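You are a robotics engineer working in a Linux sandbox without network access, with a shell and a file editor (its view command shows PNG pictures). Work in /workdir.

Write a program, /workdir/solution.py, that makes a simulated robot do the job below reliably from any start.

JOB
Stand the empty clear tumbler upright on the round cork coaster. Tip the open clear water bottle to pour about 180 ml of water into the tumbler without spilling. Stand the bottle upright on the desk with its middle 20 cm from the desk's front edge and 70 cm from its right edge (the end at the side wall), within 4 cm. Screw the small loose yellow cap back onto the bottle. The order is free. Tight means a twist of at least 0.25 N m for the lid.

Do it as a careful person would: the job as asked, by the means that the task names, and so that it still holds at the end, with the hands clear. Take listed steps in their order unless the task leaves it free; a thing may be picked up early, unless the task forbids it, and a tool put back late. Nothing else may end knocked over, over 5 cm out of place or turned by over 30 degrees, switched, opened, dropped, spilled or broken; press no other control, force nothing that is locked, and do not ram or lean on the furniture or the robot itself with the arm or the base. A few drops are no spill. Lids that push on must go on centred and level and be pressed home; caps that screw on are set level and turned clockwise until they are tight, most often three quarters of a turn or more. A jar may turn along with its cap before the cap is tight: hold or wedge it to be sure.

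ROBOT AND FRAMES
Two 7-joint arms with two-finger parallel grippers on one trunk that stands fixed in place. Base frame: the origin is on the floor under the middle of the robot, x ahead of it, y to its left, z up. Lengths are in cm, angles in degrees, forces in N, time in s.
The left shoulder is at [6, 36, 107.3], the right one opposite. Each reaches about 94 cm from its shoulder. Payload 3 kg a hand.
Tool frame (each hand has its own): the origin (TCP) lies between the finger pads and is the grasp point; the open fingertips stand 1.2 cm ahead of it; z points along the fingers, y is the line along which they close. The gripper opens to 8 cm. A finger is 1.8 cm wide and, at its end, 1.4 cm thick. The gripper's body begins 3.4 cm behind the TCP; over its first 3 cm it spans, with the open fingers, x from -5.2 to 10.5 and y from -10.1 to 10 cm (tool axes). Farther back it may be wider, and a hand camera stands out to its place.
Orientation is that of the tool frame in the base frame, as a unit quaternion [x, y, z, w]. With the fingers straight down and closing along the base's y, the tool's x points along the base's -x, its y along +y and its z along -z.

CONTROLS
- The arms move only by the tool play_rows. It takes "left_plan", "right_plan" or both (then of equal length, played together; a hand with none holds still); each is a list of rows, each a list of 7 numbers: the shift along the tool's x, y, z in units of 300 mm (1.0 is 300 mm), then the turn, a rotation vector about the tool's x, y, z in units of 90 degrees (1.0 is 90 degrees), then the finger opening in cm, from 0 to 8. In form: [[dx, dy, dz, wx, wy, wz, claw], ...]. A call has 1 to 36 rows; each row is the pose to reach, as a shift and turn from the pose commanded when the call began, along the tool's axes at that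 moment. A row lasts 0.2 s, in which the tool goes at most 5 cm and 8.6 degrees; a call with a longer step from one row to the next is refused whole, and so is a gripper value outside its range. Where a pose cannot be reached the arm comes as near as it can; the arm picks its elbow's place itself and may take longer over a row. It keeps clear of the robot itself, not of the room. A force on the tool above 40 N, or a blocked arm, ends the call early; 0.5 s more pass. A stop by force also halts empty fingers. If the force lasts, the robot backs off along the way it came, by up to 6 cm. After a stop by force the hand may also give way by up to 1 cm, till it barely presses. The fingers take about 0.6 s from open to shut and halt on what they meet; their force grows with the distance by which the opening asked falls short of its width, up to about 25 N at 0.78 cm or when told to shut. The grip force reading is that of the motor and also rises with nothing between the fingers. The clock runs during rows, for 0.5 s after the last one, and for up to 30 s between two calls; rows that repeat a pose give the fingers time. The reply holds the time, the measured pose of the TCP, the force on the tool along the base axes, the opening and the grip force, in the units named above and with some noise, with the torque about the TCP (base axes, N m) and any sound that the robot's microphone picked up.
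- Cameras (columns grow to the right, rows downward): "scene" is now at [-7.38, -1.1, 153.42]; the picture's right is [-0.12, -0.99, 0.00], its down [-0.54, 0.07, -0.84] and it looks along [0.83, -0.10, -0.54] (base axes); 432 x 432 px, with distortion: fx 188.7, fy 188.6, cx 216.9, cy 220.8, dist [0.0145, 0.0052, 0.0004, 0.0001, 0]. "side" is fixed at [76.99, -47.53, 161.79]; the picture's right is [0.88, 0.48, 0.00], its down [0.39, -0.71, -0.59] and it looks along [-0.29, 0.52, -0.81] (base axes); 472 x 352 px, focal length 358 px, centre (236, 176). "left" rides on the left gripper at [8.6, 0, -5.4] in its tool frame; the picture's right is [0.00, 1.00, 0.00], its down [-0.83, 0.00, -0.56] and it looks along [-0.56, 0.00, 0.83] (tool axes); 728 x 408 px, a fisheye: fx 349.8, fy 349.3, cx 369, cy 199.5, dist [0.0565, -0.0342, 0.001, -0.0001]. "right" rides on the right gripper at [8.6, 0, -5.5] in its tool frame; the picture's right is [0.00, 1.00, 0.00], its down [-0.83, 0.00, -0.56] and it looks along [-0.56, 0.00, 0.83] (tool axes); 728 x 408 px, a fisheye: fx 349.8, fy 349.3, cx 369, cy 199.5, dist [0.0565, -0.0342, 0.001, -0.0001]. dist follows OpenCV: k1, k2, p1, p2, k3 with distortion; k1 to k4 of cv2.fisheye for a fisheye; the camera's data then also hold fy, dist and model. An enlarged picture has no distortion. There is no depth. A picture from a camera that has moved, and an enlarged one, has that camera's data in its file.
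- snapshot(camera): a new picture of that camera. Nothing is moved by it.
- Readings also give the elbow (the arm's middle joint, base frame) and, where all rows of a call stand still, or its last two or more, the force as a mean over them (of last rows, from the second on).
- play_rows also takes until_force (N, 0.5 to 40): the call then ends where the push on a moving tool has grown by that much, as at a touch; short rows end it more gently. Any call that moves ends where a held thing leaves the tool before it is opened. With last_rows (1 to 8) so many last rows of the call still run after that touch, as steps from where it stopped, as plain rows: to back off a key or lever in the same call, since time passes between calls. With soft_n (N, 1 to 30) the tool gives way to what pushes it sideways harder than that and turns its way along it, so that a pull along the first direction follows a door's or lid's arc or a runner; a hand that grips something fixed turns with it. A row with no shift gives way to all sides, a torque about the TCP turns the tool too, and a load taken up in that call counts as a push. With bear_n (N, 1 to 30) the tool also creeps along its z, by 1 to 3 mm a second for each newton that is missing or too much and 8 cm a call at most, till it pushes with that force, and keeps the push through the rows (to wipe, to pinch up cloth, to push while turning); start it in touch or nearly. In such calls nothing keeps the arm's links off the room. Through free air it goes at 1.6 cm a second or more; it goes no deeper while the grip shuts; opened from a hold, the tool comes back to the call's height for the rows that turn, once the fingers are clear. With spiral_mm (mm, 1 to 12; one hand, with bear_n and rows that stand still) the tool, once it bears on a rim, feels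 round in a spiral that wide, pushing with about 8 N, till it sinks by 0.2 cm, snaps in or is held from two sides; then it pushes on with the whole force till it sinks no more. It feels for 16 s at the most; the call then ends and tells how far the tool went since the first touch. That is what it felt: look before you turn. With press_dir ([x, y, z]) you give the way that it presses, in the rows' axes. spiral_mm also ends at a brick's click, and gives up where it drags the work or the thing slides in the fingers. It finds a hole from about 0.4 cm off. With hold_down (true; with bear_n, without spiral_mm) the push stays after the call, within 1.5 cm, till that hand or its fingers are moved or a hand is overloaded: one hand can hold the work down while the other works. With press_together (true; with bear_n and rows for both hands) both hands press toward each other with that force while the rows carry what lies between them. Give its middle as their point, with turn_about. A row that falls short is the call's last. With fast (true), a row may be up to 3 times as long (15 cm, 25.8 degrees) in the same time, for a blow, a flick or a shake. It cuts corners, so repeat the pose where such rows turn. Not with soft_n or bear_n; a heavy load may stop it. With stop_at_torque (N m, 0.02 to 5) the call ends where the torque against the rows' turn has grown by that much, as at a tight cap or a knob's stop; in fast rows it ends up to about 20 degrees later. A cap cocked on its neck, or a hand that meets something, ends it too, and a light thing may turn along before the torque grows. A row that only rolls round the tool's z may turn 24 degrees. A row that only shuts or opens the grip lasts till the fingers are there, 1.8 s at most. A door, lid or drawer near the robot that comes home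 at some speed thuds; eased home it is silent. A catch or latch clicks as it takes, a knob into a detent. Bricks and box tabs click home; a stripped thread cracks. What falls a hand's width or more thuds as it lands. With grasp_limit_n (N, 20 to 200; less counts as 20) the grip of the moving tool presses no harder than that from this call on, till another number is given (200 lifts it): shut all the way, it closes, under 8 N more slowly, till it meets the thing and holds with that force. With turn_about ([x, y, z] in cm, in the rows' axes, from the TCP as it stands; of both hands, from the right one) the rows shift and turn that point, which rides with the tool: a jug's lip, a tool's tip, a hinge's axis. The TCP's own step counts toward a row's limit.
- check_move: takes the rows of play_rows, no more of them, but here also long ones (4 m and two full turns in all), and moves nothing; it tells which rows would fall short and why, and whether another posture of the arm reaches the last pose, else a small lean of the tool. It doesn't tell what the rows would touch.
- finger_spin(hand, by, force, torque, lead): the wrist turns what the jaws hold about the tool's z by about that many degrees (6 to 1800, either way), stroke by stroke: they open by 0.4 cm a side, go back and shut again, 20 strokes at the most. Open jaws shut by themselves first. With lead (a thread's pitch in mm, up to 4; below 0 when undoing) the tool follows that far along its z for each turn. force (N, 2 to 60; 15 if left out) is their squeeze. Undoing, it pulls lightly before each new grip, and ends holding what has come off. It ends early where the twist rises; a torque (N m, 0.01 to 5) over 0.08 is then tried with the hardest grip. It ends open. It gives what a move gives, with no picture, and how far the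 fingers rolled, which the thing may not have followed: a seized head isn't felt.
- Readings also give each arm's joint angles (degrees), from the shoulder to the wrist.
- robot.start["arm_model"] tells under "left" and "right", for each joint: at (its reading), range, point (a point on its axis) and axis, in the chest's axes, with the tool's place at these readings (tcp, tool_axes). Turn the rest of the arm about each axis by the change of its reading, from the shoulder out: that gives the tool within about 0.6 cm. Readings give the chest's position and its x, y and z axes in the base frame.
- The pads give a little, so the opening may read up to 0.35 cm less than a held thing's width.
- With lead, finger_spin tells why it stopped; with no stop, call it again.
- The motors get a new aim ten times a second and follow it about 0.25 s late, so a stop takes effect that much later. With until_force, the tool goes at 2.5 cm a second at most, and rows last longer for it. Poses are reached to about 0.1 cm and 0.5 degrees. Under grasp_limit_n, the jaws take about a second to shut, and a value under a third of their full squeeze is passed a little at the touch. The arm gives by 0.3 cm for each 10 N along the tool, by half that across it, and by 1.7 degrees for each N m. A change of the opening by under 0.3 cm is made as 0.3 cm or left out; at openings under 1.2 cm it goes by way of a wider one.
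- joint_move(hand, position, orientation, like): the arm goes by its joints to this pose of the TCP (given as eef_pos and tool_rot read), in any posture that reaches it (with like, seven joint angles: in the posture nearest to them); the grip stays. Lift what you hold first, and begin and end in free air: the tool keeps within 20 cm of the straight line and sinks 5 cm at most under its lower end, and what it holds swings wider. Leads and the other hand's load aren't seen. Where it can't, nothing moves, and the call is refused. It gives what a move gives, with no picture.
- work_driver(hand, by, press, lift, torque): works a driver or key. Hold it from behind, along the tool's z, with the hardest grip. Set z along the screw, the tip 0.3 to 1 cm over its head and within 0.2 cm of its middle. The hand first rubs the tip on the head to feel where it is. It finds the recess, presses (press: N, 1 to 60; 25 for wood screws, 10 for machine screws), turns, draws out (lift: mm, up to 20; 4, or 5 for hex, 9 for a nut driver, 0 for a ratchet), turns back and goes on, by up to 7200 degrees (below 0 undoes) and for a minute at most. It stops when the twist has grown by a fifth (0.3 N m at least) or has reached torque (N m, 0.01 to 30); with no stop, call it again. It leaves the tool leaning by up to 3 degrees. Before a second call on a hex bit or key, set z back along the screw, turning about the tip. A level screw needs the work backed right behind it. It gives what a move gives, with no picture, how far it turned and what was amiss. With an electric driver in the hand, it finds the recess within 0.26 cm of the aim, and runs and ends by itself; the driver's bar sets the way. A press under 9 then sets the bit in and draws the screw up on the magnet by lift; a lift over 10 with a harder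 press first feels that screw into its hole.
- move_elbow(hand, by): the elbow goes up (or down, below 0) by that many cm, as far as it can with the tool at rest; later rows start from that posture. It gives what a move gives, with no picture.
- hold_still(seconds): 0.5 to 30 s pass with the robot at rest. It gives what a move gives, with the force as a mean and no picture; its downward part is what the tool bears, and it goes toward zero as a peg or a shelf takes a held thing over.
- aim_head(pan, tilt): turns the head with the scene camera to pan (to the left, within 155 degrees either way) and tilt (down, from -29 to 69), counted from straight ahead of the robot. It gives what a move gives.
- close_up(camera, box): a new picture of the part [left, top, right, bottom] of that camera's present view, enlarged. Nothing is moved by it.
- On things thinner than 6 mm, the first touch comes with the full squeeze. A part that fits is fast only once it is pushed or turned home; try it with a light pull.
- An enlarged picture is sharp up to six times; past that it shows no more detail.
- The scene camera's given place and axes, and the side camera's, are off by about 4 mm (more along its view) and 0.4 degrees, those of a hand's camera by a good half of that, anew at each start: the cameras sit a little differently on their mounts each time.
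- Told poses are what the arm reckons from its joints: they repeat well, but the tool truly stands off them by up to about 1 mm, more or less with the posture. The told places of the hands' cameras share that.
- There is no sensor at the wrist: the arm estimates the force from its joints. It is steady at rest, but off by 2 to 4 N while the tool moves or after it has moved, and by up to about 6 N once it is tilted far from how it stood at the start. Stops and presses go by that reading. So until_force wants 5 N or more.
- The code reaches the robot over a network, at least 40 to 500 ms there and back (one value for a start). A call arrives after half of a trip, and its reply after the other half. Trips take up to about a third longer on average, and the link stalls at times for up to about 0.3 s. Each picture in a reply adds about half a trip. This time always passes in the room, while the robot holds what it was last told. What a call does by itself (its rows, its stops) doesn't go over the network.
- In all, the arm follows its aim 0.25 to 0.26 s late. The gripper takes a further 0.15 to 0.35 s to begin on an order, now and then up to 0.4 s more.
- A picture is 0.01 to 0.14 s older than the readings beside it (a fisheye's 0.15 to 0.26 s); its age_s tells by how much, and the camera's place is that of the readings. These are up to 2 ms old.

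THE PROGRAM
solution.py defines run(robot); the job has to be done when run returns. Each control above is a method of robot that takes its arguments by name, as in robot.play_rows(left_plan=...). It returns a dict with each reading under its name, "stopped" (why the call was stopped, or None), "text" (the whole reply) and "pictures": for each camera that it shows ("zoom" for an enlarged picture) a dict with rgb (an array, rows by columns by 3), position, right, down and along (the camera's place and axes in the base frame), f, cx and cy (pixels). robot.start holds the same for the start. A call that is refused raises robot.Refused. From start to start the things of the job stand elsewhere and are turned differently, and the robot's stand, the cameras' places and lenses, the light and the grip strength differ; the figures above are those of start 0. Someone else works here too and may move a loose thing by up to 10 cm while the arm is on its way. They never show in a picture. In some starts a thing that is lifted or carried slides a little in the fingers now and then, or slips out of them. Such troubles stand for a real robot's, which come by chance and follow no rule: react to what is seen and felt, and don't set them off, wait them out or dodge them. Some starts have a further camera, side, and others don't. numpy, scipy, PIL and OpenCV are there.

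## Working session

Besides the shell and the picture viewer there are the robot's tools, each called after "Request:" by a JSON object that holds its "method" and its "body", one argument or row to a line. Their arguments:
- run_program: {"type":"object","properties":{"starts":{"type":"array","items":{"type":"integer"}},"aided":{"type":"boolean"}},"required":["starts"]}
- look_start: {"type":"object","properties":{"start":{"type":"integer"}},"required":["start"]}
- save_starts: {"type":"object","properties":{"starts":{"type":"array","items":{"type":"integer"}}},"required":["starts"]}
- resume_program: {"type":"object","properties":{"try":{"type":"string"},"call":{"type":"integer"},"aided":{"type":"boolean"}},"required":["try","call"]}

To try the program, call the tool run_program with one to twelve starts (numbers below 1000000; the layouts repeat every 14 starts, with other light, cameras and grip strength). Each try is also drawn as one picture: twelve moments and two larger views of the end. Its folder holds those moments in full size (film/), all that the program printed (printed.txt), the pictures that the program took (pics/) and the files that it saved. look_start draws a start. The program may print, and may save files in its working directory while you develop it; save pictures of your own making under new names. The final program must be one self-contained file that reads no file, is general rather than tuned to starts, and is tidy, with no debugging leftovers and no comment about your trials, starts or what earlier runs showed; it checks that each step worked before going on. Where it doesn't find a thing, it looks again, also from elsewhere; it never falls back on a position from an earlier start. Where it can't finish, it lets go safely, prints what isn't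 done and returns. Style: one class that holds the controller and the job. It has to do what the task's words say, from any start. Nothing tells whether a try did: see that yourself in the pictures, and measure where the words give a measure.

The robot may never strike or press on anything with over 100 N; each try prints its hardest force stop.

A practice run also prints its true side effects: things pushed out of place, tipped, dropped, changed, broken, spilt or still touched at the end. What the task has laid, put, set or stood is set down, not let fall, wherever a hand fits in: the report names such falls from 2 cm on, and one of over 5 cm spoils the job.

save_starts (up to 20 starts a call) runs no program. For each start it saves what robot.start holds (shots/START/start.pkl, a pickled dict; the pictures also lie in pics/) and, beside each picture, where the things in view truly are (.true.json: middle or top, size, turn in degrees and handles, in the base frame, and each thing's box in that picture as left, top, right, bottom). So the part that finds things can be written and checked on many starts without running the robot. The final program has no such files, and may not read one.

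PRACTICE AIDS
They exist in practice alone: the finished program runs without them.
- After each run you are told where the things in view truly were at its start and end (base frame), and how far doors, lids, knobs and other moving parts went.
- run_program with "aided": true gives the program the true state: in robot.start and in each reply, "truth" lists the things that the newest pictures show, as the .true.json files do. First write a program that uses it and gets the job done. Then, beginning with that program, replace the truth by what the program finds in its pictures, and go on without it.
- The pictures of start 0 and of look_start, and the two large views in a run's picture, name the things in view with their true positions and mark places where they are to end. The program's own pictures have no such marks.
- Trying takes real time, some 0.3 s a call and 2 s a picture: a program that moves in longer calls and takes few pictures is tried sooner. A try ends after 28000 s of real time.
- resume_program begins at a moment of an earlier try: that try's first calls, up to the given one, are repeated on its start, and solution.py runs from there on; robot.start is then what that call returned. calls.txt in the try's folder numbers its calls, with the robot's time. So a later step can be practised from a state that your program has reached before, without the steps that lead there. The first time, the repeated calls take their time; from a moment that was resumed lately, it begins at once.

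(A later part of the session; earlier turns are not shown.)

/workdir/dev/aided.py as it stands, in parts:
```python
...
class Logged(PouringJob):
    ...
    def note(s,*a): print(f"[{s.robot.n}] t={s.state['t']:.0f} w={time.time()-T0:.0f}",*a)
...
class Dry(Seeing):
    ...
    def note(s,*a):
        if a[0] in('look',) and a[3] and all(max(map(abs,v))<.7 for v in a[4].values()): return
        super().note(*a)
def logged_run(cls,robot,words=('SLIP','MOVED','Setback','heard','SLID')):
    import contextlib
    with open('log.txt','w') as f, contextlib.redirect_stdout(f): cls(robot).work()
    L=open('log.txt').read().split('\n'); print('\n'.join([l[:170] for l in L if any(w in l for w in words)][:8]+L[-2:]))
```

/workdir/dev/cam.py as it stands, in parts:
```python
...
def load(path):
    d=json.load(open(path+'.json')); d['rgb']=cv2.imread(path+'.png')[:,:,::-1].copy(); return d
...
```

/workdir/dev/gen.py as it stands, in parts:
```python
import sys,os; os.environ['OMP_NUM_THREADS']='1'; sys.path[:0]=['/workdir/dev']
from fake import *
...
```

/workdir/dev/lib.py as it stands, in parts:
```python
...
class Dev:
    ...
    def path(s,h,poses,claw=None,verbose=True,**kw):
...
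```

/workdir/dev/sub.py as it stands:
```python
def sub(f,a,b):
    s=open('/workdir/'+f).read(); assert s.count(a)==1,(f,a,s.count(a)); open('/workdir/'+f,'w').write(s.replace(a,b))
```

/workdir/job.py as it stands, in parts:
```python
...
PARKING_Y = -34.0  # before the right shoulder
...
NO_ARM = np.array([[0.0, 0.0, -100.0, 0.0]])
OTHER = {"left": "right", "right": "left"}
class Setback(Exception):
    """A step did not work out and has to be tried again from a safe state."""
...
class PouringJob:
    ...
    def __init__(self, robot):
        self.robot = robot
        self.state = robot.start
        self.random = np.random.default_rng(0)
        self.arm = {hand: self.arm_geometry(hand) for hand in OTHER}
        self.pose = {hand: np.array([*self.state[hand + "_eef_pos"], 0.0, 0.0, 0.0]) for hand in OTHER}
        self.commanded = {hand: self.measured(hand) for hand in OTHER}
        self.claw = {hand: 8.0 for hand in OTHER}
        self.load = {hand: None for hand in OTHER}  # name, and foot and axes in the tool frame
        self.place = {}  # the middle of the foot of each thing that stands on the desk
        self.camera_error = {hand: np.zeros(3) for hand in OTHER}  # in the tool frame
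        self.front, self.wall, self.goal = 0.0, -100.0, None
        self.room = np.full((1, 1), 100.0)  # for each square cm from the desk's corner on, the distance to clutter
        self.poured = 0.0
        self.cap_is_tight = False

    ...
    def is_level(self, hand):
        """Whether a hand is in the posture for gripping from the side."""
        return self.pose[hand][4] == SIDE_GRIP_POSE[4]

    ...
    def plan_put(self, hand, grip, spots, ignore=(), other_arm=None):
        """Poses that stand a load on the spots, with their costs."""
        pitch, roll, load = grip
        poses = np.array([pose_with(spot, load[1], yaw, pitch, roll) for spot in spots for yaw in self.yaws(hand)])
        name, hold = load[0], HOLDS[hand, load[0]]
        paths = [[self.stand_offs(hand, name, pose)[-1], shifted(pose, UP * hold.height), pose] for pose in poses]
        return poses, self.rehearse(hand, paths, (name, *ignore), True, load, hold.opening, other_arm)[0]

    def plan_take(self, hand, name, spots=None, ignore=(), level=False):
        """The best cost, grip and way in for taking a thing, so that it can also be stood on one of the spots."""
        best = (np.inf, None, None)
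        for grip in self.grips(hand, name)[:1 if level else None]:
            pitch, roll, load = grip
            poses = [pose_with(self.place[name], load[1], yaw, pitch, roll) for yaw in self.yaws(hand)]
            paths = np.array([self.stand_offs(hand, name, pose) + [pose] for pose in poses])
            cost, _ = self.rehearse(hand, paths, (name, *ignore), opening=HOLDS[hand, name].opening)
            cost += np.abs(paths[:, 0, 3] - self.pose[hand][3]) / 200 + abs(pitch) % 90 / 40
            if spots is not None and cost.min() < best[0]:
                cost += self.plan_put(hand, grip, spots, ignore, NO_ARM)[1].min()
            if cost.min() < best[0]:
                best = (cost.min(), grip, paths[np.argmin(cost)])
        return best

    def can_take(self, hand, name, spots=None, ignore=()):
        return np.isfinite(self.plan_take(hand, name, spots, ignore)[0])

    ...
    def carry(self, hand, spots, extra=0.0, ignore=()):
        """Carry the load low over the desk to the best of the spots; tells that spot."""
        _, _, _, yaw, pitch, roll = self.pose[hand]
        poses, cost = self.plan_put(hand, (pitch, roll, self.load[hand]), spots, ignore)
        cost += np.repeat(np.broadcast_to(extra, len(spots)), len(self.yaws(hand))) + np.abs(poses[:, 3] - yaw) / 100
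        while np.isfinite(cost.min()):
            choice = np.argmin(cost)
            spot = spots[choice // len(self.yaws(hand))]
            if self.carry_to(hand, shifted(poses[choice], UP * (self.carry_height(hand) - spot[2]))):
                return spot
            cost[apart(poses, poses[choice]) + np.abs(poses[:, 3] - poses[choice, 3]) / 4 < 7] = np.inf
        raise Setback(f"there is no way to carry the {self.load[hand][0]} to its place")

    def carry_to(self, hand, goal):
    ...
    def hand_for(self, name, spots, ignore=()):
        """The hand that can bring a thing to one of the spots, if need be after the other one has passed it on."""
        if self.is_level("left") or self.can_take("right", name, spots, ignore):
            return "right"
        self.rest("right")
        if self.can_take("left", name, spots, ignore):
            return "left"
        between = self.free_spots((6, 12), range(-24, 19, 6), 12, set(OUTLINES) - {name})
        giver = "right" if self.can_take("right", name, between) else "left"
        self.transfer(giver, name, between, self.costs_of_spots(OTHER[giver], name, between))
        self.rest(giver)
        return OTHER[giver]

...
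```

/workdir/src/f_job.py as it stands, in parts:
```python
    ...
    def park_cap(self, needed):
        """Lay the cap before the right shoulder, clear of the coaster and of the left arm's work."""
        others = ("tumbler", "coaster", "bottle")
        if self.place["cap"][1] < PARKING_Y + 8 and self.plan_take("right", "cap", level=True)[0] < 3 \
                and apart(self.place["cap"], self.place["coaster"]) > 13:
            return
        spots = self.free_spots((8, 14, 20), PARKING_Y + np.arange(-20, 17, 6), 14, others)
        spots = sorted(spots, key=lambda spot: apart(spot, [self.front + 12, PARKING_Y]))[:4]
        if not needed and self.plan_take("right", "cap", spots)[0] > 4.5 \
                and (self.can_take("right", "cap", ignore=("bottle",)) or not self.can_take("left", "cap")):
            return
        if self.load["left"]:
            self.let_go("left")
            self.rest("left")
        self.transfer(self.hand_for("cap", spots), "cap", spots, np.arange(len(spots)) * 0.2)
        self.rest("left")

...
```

```bash
cd /workdir && python - <<'EOF'
import sys; sys.path.insert(0,'/workdir/dev')
from sub import sub
sub('src/f_job.py','level=True)[0] < 3 \\','level=True)[0] < 5 \\')
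sub('src/e_handle.py','''                cost += self.plan_put(hand, grip, spots, ignore, NO_ARM)[1].min()
''','''                cost += self.plan_put(hand, grip, spots, ignore, NO_ARM if self.load[OTHER[hand]] else None)[1].min()
''')
sub('src/e_handle.py','''        raise Setback(f"there is no way to carry the {self.load[hand][0]} to its place")
''','''        self.stuck = (hand, self.load[hand][0])
        raise Setback(f"there is no way to carry the {self.load[hand][0]} to its place")
''')
sub('src/e_handle.py','''        if self.is_level("left") or self.can_take("right", name, spots, ignore):''','''        if self.is_level("left") or self.stuck != ("right", name) and self.can_take("right", name, spots, ignore):''')
sub('src/c_control.py','''        self.poured = 0.0
''','''        self.stuck = None  # the hand and the thing that last found no way to their place
        self.poured = 0.0
''')
EOF
python build.py; python dev/gen.py k 1002 1034 1132 19 39 83 >/dev/null; cut -c1-500 /tmp/gen.txt; python dev/batch.py 0 14;  cut -c1-260 /tmp/batch.txt; awk 'length>120' job.py
```

```text
1002 ok cpu10 sim198 n91 | r:cap[20.  0.] put[ 67. -36.]y20 r:tumbler[20. 20.] put[58.5 25.8]y20 l:bottle[-40.  90.] pour(-40, 1) view40,12 put[ 75. -13.]y-45 r:cap[10.  0.] capyaw20 r:bottle[-50.   0.] put[73. -4.]y-50
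1034 ok cpu6 sim194 n85 | r:cap[40. 21.] put[ 71. -36.]y10 r:tumbler[-20.   0.] put[69.8  3.9]y-20 l:bottle[-30.  90.] pour(-40, 1) view50,12 put[ 69. -22.]y-65 r:cap[180.   0.] capyaw180 r:bottle[110.  21.] put[83. -4.]y60
1132 ok after there is no way to carry the tumbler to its place cpu9 sim224 n102 | r:cap[20. 12.] put[ 77. -36.]y20 r:tumbler[20. 25.] put[ 69.1 -20.8]y20 l:tumbler[-50.  25.] put[83.9  6.8]y50 l:bottle[-45.  90.] pour(-30, 1) view60,12 elbow put[69.  8.]y-45 r:cap[10.  0.] capyaw50 r:bottle[-30.  21.] put[83. -4.]y-20
19 ok cpu9 sim193 n86 | r:cap[10. 12.] put[ 77. -36.]y10 l:tumbler[-20.  25.] put[85.7  4.3]y50 l:bottle[-45.  90.] pour(-25, 1) view60,12 elbow put[69.  8.]y-45 r:cap[10.  0.] capyaw50 r:bottle[-40.  12.] put[83. -9.]y-10
39 ok cpu11 sim282 n126 | r:cap[-10.  12.] put[ 71. -30.]y-10 r:tumbler[-10.   0.] put[69.3 18.1]y-40 r:tumbler[10. 10.] put[ 69. -14.]y10 l:bottle[-45.  90.] put[77. 30.]y-35 r:tumbler[10.  0.] put[69.3 18.1]y-40 l:bottle[-40.  90.] pour(-40, 1) view50,12 put[69. -1.]y-35 r:cap[10.  0.] capyaw30 r:bottle[-40.  12.] put[83. -9.]y-10
83 ok cpu7 sim185 n87 | r:cap[50. 12.] put[ 77. -36.]y50 r:tumbler[50.  0.] put[69.2  1.7]y50 l:bottle[-45.  90.] pour(-45, 1) view50,12 put[67.5 14. ]y-45 r:cap[10.  0.] capyaw30 r:bottle[-20.  21.] put[83. -9.]y-20
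failed 0 of 14
0 ok cpu7 sim191 n91 | r:cap[80. 12.] put[ 72. -36.]y80 r:tumbler[80.  0.] put[76.8  1.3]y80 l:bottle[-35.  90.] pour(-35, 1) view50,12 put[68. 11.]y-40 r:cap[10.  0.] capyaw40 r:bottle[-30.  12.] put[78. -9.]y-30
1 ok cpu10 sim189 n88 | r:cap[10.  0.] put[ 72. -36.]y20 r:tumbler[20.  0.] put[63.7 13.7]y20 l:bottle[-75.  90.] pour(-50, 1) view60,12 put[64. -7.]y-30 r:cap[10.  0.] capyaw30 r:bottle[-30.   0.] put[ 78. -14.]y-30
2 ok cpu7 sim186 n84 | r:cap[60. 12.] put[ 77. -36.]y60 r:tumbler[60. 10.] put[84.5 -4.3]y-20 l:bottle[-35.  90.] pour(-30, 1) view60,12 elbow put[73.  5.]y-50 r:cap[10.  0.] capyaw30 r:bottle[-10.  12.] put[ 83. -14.]y-10
3 ok cpu7 sim177 n86 | r:cap[10.  0.] put[ 66. -36.]y20 r:tumbler[20.  0.] put[ 64.9 -11.9]y20 l:bottle[-30.  90.] pour(-50, 1) view40,12 put[68. -1.]y-50 r:cap[10.  0.] capyaw40 r:bottle[-50.   0.] put[ 78. -14.]y-50
4 ok cpu7 sim186 n89 | r:cap[20.  0.] put[ 72. -36.]y20 r:tumbler[20.  0.] put[79.5  0.4]y80 l:bottle[-45.  90.] pour(-35, 1) view50,12 elbow put[68. 11.]y-45 r:cap[10.  0.] capyaw40 r:bottle[-30.  12.] put[78. -9.]y-30
5 ok cpu6 sim186 n87 | r:cap[40. 12.] put[ 72. -36.]y40 r:tumbler[40.  0.] put[79.5  0.9]y90 l:bottle[-45.  90.] pour(-40, 1) view50,12 elbow put[68. 11.]y-50 r:cap[10.  0.] capyaw50 r:bottle[-10.  12.] put[78. -9.]y-10
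6 ok cpu7 sim195 n85 | r:cap[90. 12.] put[ 72. -36.]y90 r:tumbler[90.  0.] put[79.5 -2. ]y90 l:bottle[-40.  90.] pour(-35, 1) view60,12 elbow put[68. 11.]y-50 r:cap[10.  0.] capyaw70 r:bottle[110.  21.] put[ 78. -14.]y110
7 ok cpu8 sim203 n99 | r:cap[20. 12.] put[ 77. -24.]y20 r:tumbler[20.  0.] put[69.9 -6.7]y20 r:cap[20.  0.] put[ 77. -36.]y20 l:bottle[-45.  90.] pour(-45, 1) view40,12 elbow put[69.  8.]y-45 r:cap[10.  0.] capyaw50 r:bottle[-40.  12.] put[83. -9.]y-10
8 ok cpu8 sim188 n85 | r:cap[10.  0.] put[ 72. -36.]y10 r:tumbler[10.  0.] put[76.7  8. ]y-50 l:bottle[-45.  90.] pour(-45, 1) view50,12 elbow put[64. 14.]y-45 r:cap[10.  0.] capyaw130 r:bottle[120.  12.] put[78. -4.]y100
9 ok cpu8 sim189 n89 | r:cap[0. 0.] put[ 78. -42.]y0 r:tumbler[ 0. 10.] put[78.8  6.2]y0 l:bottle[-20.  90.] pour(-45, 1) view40,12 elbow put[68. 11.]y-45 r:cap[10.  0.] capyaw40 r:bottle[-10.  21.] put[78. -9.]y-10
10 ok cpu8 sim189 n86 | r:cap[70.  0.] put[ 67. -36.]y70 r:tumbler[70. 10.] put[61.  18.7]y0 l:bottle[-100.   90.] pour(-45, 1) view60,12 elbow put[59. -1.]y-35 r:cap[10.  0.] capyaw30 r:bottle[-40.   0.] put[73. -9.]y-40
11 ok cpu7 sim218 n99 | r:tumbler[10.  0.] put[73.7  6.4]y100 l:bottle[-40.  90.] pour(-35, 1) view50,12 put[ 59. -16.]y-60 r:cap[-30.  12.] put[ 67. -36.]y-30 l:bottle[-60.  90.] put[ 59. -13.]y-60 r:cap[-30.   0.] capyaw40 r:bottle[-60.   0.] put[73. -9.]y-6
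12 ok cpu7 sim190 n90 | r:cap[10. 12.] put[ 72. -36.]y10 r:tumbler[10.  0.] put[66.3 -3.5]y10 l:bottle[-25.  90.] pour(-45, 1) view40,12 put[68.  8.]y-45 r:cap[10.  0.] capyaw40 r:bottle[-40.  12.] put[78. -4.]y-40
13 ok cpu6 sim184 n86 | r:cap[80.  0.] put[ 67. -36.]y80 r:tumbler[80.  0.] put[62.7  0.2]y80 l:bottle[-40.  90.] pour(-45, 1) view50,12 put[63. 14.]y-45 r:cap[10.  0.] capyaw50 r:bottle[-50.   0.] put[73. -9.]y-50
```

```bash
cd /workdir && python - <<'EOF'
import sys; sys.path.insert(0,'/workdir/dev')
from sub import sub
sub('src/f_job.py','PARKING_Y + np.arange(-20, 17, 6)','PARKING_Y + np.arange(-20, 11, 6)')
sub('src/f_job.py','< PARKING_Y + 8 and','< PARKING_Y + 12 and')
sub('src/e_handle.py','''        if self.is_level("left") or self.stuck != ("right", name) and self.can_take("right", name, spots, ignore):''','''        was_stuck, self.stuck = self.stuck == ("right", name), None
        if self.is_level("left") or (not was_stuck and self.can_take("right", name, spots, ignore)):''')
EOF
python build.py
cat >> dev/aided.py <<'EOF'
class Lefty(Dry):
    """the right hand is taken to be unable to place the tumbler"""
    def hand_for(s,name,*a,**k):
        if name=='tumbler': s.stuck=('right','tumbler')
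        r=super().hand_for(name,*a,**k); s.note('HAND',name,r); return r
class LeftCap(Dry):
    def can_take(s,hand,name,*a,**k):
        return False if (hand,name)==('right','cap') and s.place['cap'][1]>-2 and not s.is_level('left') else super().can_take(hand,name,*a,**k)
    def hand_for(s,name,*a,**k):
        r=super().hand_for(name,*a,**k); s.note('HAND',name,r); return r
class Hidden(Dry):
    once=True
    def can_take(s,hand,name,*a,**k):
        if (hand,name)==('left','bottle') and s.once: s.once=False; s.note('HAND hidden'); return False
        return super().can_take(hand,name,*a,**k)
EOF
cat > solution.py <<'EOF'
import sys, os; sys.path.insert(0, '/workdir/dev'); import aided
def run(robot):
    n = int(os.getcwd().rsplit('start', 1)[1].split('/')[0]) if 'start' in os.getcwd() else 0
    cls = {156: aided.Lefty, 163: aided.Lefty, 165: aided.Lefty, 155: aided.Hidden, 164: aided.Hidden, 166: aided.LeftCap}.get(n, aided.Dry)
    print(cls.__name__)
    aided.logged_run(cls, robot, ('SLIP', 'MOVED', 'Setback', 'heard', 'SLID', 'HAND'))
EOF
```

```text
(no output)
```

Request:
{"method": "run_program", "body": {
  "starts": [1017,1019,156,163,165,155,164,166],
  "aided": true
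}}

```text
start 1017: the program ran to its end; ended at 273 s after 125 calls; force stops 0; side effects: none; picture: runs/040_start1017/film.png
truly, at the start (base frame, cm): tumbler middle [66.3, -29.2, 79.6], turned -139.0 degrees; coaster top [78.8, 6.2, 75.6], turned 80.0 degrees; water bottle middle [94.0, 20.8, 85.6], turned 61.0 degrees; desk top [100.5, 3.0, 75.0], turned -90.0 degrees
truly, at the end (base frame, cm): tumbler middle [78.9, 6.1, 80.2], turned -141.0 degrees; coaster top [78.8, 6.2, 75.6], turned 80.0 degrees; water bottle middle [78.2, -8.7, 85.6], turned 34.0 degrees; desk top [100.5, 3.0, 75.0], turned -90.0 degrees; lid middle [78.2, -8.7, 96.0], turned 17.0 degrees
truly, parts that move: desk left drawer slides from 0 (shut) to 380 (open) mm: 0 at the start, 0 to 0 on the way, 0 at the end; desk right drawer slides from 0 (shut) to 380 (open) mm: 0 at the start, 0 to 0 on the way, 0 at the end; hand vacuum power button slides from 0 (shut) to 2 (open) mm: -0 at the start, -0 to -0 on the way, -0 at the end; desk fan speed dial turns from 0 (shut) to 120 (open) degrees: 0 at the start, 0 to 0 on the way, 0 at the end; desk fan vanes turns from 0 (shut) to 180 (open) degrees: 0 at the start, 0 to 0 on the way, 0 at the end; desk cleaner bottle trigger turns from 0 (shut) to 20 (open) degrees: -0 at the start, -0 to -0 on the way, -0 at the end
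Dry
Done, with 180 ml in the tumbler

start 1019: the program ran to its end; ended at 310 s after 137 calls; force stops 0; side effects: none; picture: runs/040_start1019/film.png
truly, at the start (base frame, cm): tumbler middle [57.3, 1.0, 79.6], turned 33.0 degrees; coaster top [73.7, 6.4, 75.6], turned 89.0 degrees; water bottle middle [66.3, 17.3, 85.6], turned 166.0 degrees; desk top [95.5, 3.0, 75.0], turned -90.0 degrees; pen middle [87.0, -7.7, 75.5], turned -20.0 degrees
truly, at the end (base frame, cm): tumbler middle [73.5, 6.0, 80.2], turned 123.0 degrees; coaster top [73.7, 6.4, 75.6], turned 89.0 degrees; water bottle middle [72.7, -9.1, 85.6], turned 146.0 degrees; desk top [95.5, 3.0, 75.0], turned -90.0 degrees; lid middle [72.7, -9.1, 96.0], turned 54.0 degrees
truly, parts that move: desk left drawer slides from 0 (shut) to 380 (open) mm: 0 at the start, 0 to 0 on the way, 0 at the end; desk right drawer slides from 0 (shut) to 380 (open) mm: 0 at the start, 0 to 0 on the way, 0 at the end; desk cleaner bottle trigger turns from 0 (shut) to 20 (open) degrees: -0 at the start, -0 to -0 on the way, -0 at the end
Dry
Done, with 180 ml in the tumbler

start 156: the program ran to its end; ended at 277 s after 129 calls; force stops 0; side effects: none; picture: runs/040_start156/film.png
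truly, at the start (base frame, cm): tumbler middle [71.8, -17.4, 79.6], turned -133.0 degrees; coaster top [84.5, -4.3, 75.6], turned -90.0 degrees; water bottle middle [77.4, 10.4, 85.6], turned -93.0 degrees; desk top [105.5, -2.0, 75.0], turned -90.0 degrees
truly, at the end (base frame, cm): tumbler middle [84.5, -4.7, 80.2], turned -107.0 degrees; coaster top [84.6, -4.3, 75.6], turned -90.0 degrees; water bottle middle [83.4, -14.2, 85.6], turned -113.0 degrees; desk top [105.5, -2.0, 75.0], turned -90.0 degrees; lid middle [83.4, -14.2, 96.0], turned 29.0 degrees
truly, parts that move: desk left drawer slides from 0 (shut) to 380 (open) mm: 0 at the start, 0 to 0 on the way, 0 at the end; desk right drawer slides from 0 (shut) to 380 (open) mm: 0 at the start, 0 to 0 on the way, 0 at the end; hand vacuum power button slides from 0 (shut) to 2 (open) mm: -0 at the start, -0 to -0 on the way, -0 at the end; desk cleaner bottle trigger turns from 0 (shut) to 20 (open) degrees: -0 at the start, -0 to -0 on the way, -0 at the end
Lefty
[6] t=9 w=25 HAND cap right
[24] t=53 w=153 HAND tumbler left
Setback: the tumbler is not seen in the middle of the coaster
Done, with 180 ml in the tumbler

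start 163: the program ran to its end; ended at 357 s after 175 calls; force stops 0; side effects: none; picture: runs/040_start163/film.png
truly, at the start (base frame, cm): tumbler middle [66.3, -29.2, 79.6], turned -139.0 degrees; coaster top [78.8, 6.2, 75.6], turned 80.0 degrees; water bottle middle [94.0, 20.8, 85.6], turned 61.0 degrees; desk top [100.5, 3.0, 75.0], turned -90.0 degrees; lid middle [69.0, 9.6, 75.6], turned -90.0 degrees
truly, at the end (base frame, cm): tumbler middle [78.6, 5.9, 80.2], turned -129.0 degrees; coaster top [78.7, 6.2, 75.6], turned 80.0 degrees; water bottle middle [77.9, -9.2, 85.6], turned 36.0 degrees; desk top [100.5, 3.0, 75.0], turned -90.0 degrees; lid middle [77.9, -9.2, 96.0], turned 27.0 degrees
truly, parts that move: desk left drawer slides from 0 (shut) to 380 (open) mm: 0 at the start, 0 to 0 on the way, 0 at the end; desk right drawer slides from 0 (shut) to 380 (open) mm: 0 at the start, 0 to 0 on the way, 0 at the end; hand vacuum power button slides from 0 (shut) to 2 (open) mm: -0 at the start, -0 to -0 on the way, -0 at the end; desk fan speed dial turns from 0 (shut) to 120 (open) degrees: 0 at the start, 0 to 0 on the way, 0 at the end; desk fan vanes turns from 0 (shut) to 180 (open) degrees: 0 at the start, 0 to 0 on the way, 0 at the end; desk cleaner bottle trigger turns from 0 (shut) to 20 (open) degrees: -0 at the start, -0 to -0 on the way, -0 at the end
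Lefty
[6] t=6 w=21 HAND cap right
[39] t=79 w=221 HAND tumbler left
[47] t=96 w=267 MOVED? tumbler [ 64.   -18.27  75.  ] -> [ 65.19 -27.27  75.  ]
Setback: the left hand can't get at the tumbler
[67] t=134 w=375 HAND tumbler left
Setback: the tumbler is not seen in the middle of the coaster
Done, with 180 ml in the tumbler

start 165: the program ran to its end; ended at 324 s after 150 calls; force stops 0; side effects: none; picture: runs/040_start165/film.png
truly, at the start (base frame, cm): tumbler middle [57.3, 1.0, 79.6], turned 33.0 degrees; coaster top [73.7, 6.4, 75.6], turned 89.0 degrees; water bottle middle [66.3, 17.3, 85.6], turned 166.0 degrees; desk top [95.5, 3.0, 75.0], turned -90.0 degrees
truly, at the end (base frame, cm): tumbler middle [73.5, 6.1, 80.2], turned 22.0 degrees; coaster top [73.7, 6.4, 75.6], turned 89.0 degrees; water bottle middle [72.9, -8.9, 85.6], turned 140.0 degrees; desk top [95.5, 3.0, 75.0], turned -90.0 degrees; lid middle [72.9, -8.9, 96.0], turned 67.0 degrees
truly, parts that move: desk right drawer slides from 0 (shut) to 380 (open) mm: 0 at the start, 0 to 0 on the way, 0 at the end; desk left drawer slides from 0 (shut) to 380 (open) mm: 0 at the start, 0 to 0 on the way, 0 at the end; desk cleaner bottle trigger turns from 0 (shut) to 20 (open) degrees: -0 at the start, -0 to -0 on the way, -0 at the end
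Lefty
[7] t=7 w=31 HAND tumbler left
[50] t=114 w=418 SLID down left bottle [ 59.03 -16.02  78.4 ] 6.04
[54] t=124 w=504 HAND cap right
Setback: the cap is no longer where it was seen
[64] t=140 w=682 HAND cap right
Done, with 180 ml in the tumbler

start 155: the program ran to its end; ended at 429 s after 177 calls; force stops 0; side effects: none; picture: runs/040_start155/film.png
truly, at the start (base frame, cm): tumbler middle [78.2, -21.9, 79.6], turned -76.0 degrees; coaster top [63.7, 13.7, 75.6], turned 26.0 degrees; water bottle middle [80.1, 9.4, 85.6], turned -75.0 degrees; desk top [100.5, -2.0, 75.0], turned -90.0 degrees; coaster middle [63.7, 13.7, 75.3], turned 26.0 degrees
truly, at the end (base frame, cm): tumbler middle [63.4, 13.5, 80.2], turned -53.0 degrees; coaster top [63.7, 13.8, 75.6], turned 26.0 degrees; water bottle middle [77.9, -14.2, 85.6], turned -75.0 degrees; desk top [100.5, -2.0, 75.0], turned -90.0 degrees; lid middle [77.9, -14.2, 96.0], turned 11.0 degrees
truly, parts that move: desk left drawer slides from 0 (shut) to 380 (open) mm: 0 at the start, 0 to 0 on the way, 0 at the end; desk right drawer slides from 0 (shut) to 380 (open) mm: 0 at the start, 0 to 0 on the way, 0 at the end; hand vacuum power button slides from 0 (shut) to 2 (open) mm: -0 at the start, -0 to -0 on the way, -0 at the end
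Hidden
[28] t=58 w=152 MOVED? tumbler [ 78.16 -21.97  75.  ] -> [ 80.55 -15.54  75.  ]
[41] t=84 w=234 MOVED? coaster [63.48 13.65 75.  ] -> [65.16 13.98 75.  ]
[49] t=104 w=285 HAND hidden
Done, with 180 ml in the tumbler

start 164: the program ran to its end; ended at 425 s after 177 calls; force stops 0; side effects: none; picture: runs/040_start164/film.png
truly, at the start (base frame, cm): tumbler middle [61.1, -13.6, 79.6], turned -75.0 degrees; coaster top [61.0, 18.7, 75.6], turned 12.0 degrees; water bottle middle [71.4, 18.0, 85.6], turned -90.0 degrees; desk top [95.5, 3.0, 75.0], turned -90.0 degrees
truly, at the end (base frame, cm): tumbler middle [61.0, 18.4, 80.2], turned -79.0 degrees; coaster top [61.1, 18.8, 75.6], turned 12.0 degrees; water bottle middle [73.7, -9.5, 85.6], turned -83.0 degrees; desk top [95.5, 3.0, 75.0], turned -90.0 degrees; lid middle [73.7, -9.5, 96.0], turned 35.0 degrees; coaster middle [61.1, 18.8, 75.3], turned 12.0 degrees
truly, parts that move: desk left drawer slides from 0 (shut) to 380 (open) mm: 0 at the start, 0 to 0 on the way, 0 at the end; desk right drawer slides from 0 (shut) to 380 (open) mm: 0 at the start, 0 to 0 on the way, 0 at the end; hand vacuum power button slides from 0 (shut) to 2 (open) mm: -0 at the start, -0 to -0 on the way, -0 at the end; desk fan speed dial turns from 0 (shut) to 120 (open) degrees: 0 at the start, 0 to 0 on the way, 0 at the end
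Hidden
[44] t=96 w=256 HAND hidden
[74] t=171 w=483 SLID down left bottle [61.35 35.92 78.61] 5.83
Done, with 180 ml in the tumbler

start 166: the program ran to its end; ended at 305 s after 137 calls; force stops 0; side effects: none; picture: runs/040_start166/film.png
truly, at the start (base frame, cm): tumbler middle [62.5, -18.5, 79.6], turned 122.0 degrees; coaster top [66.3, -3.5, 75.6], turned -123.0 degrees; water bottle middle [87.5, 24.6, 85.6], turned -180.0 degrees; desk top [100.5, 8.0, 75.0], turned -90.0 degrees; coaster middle [66.3, -3.5, 75.3], turned -123.0 degrees
truly, at the end (base frame, cm): tumbler middle [66.4, -3.7, 80.2], turned 122.0 degrees; coaster top [66.3, -3.5, 75.6], turned -123.0 degrees; water bottle middle [78.5, -4.7, 85.6], turned 158.0 degrees; desk top [100.5, 8.0, 75.0], turned -90.0 degrees; lid middle [78.5, -4.7, 96.0], turned 40.0 degrees
truly, parts that move: desk left drawer slides from 0 (shut) to 380 (open) mm: 0 at the start, 0 to 0 on the way, 0 at the end; desk right drawer slides from 0 (shut) to 380 (open) mm: 0 at the start, 0 to 0 on the way, 0 at the end; desk fan speed dial turns from 0 (shut) to 120 (open) degrees: 0 at the start, 0 to 0 on the way, 0 at the end; hand vacuum power button slides from 0 (shut) to 2 (open) mm: -0 at the start, -0 to -0 on the way, -0 at the end; desk cleaner bottle trigger turns from 0 (shut) to 20 (open) degrees: -0 at the start, -0 to -0 on the way, -0 at the end
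LeftCap
[21] t=41 w=111 HAND cap right
[38] t=78 w=225 HAND tumbler right
Done, with 180 ml in the tumbler
```

```bash
cd /workdir; ls; wc -l src/*.py job.py solution.py
```

```text
__pycache__
build.py
dev
job.py
pics
runs
shots
solution.py
src
start0
   156 src/a_head.py
   147 src/b_vision.py
   265 src/c_control.py
   103 src/d_look.py
   185 src/e_handle.py
   224 src/f_job.py
   216 src/g_rest.py
  1296 job.py
     6 solution.py
  2598 total
```

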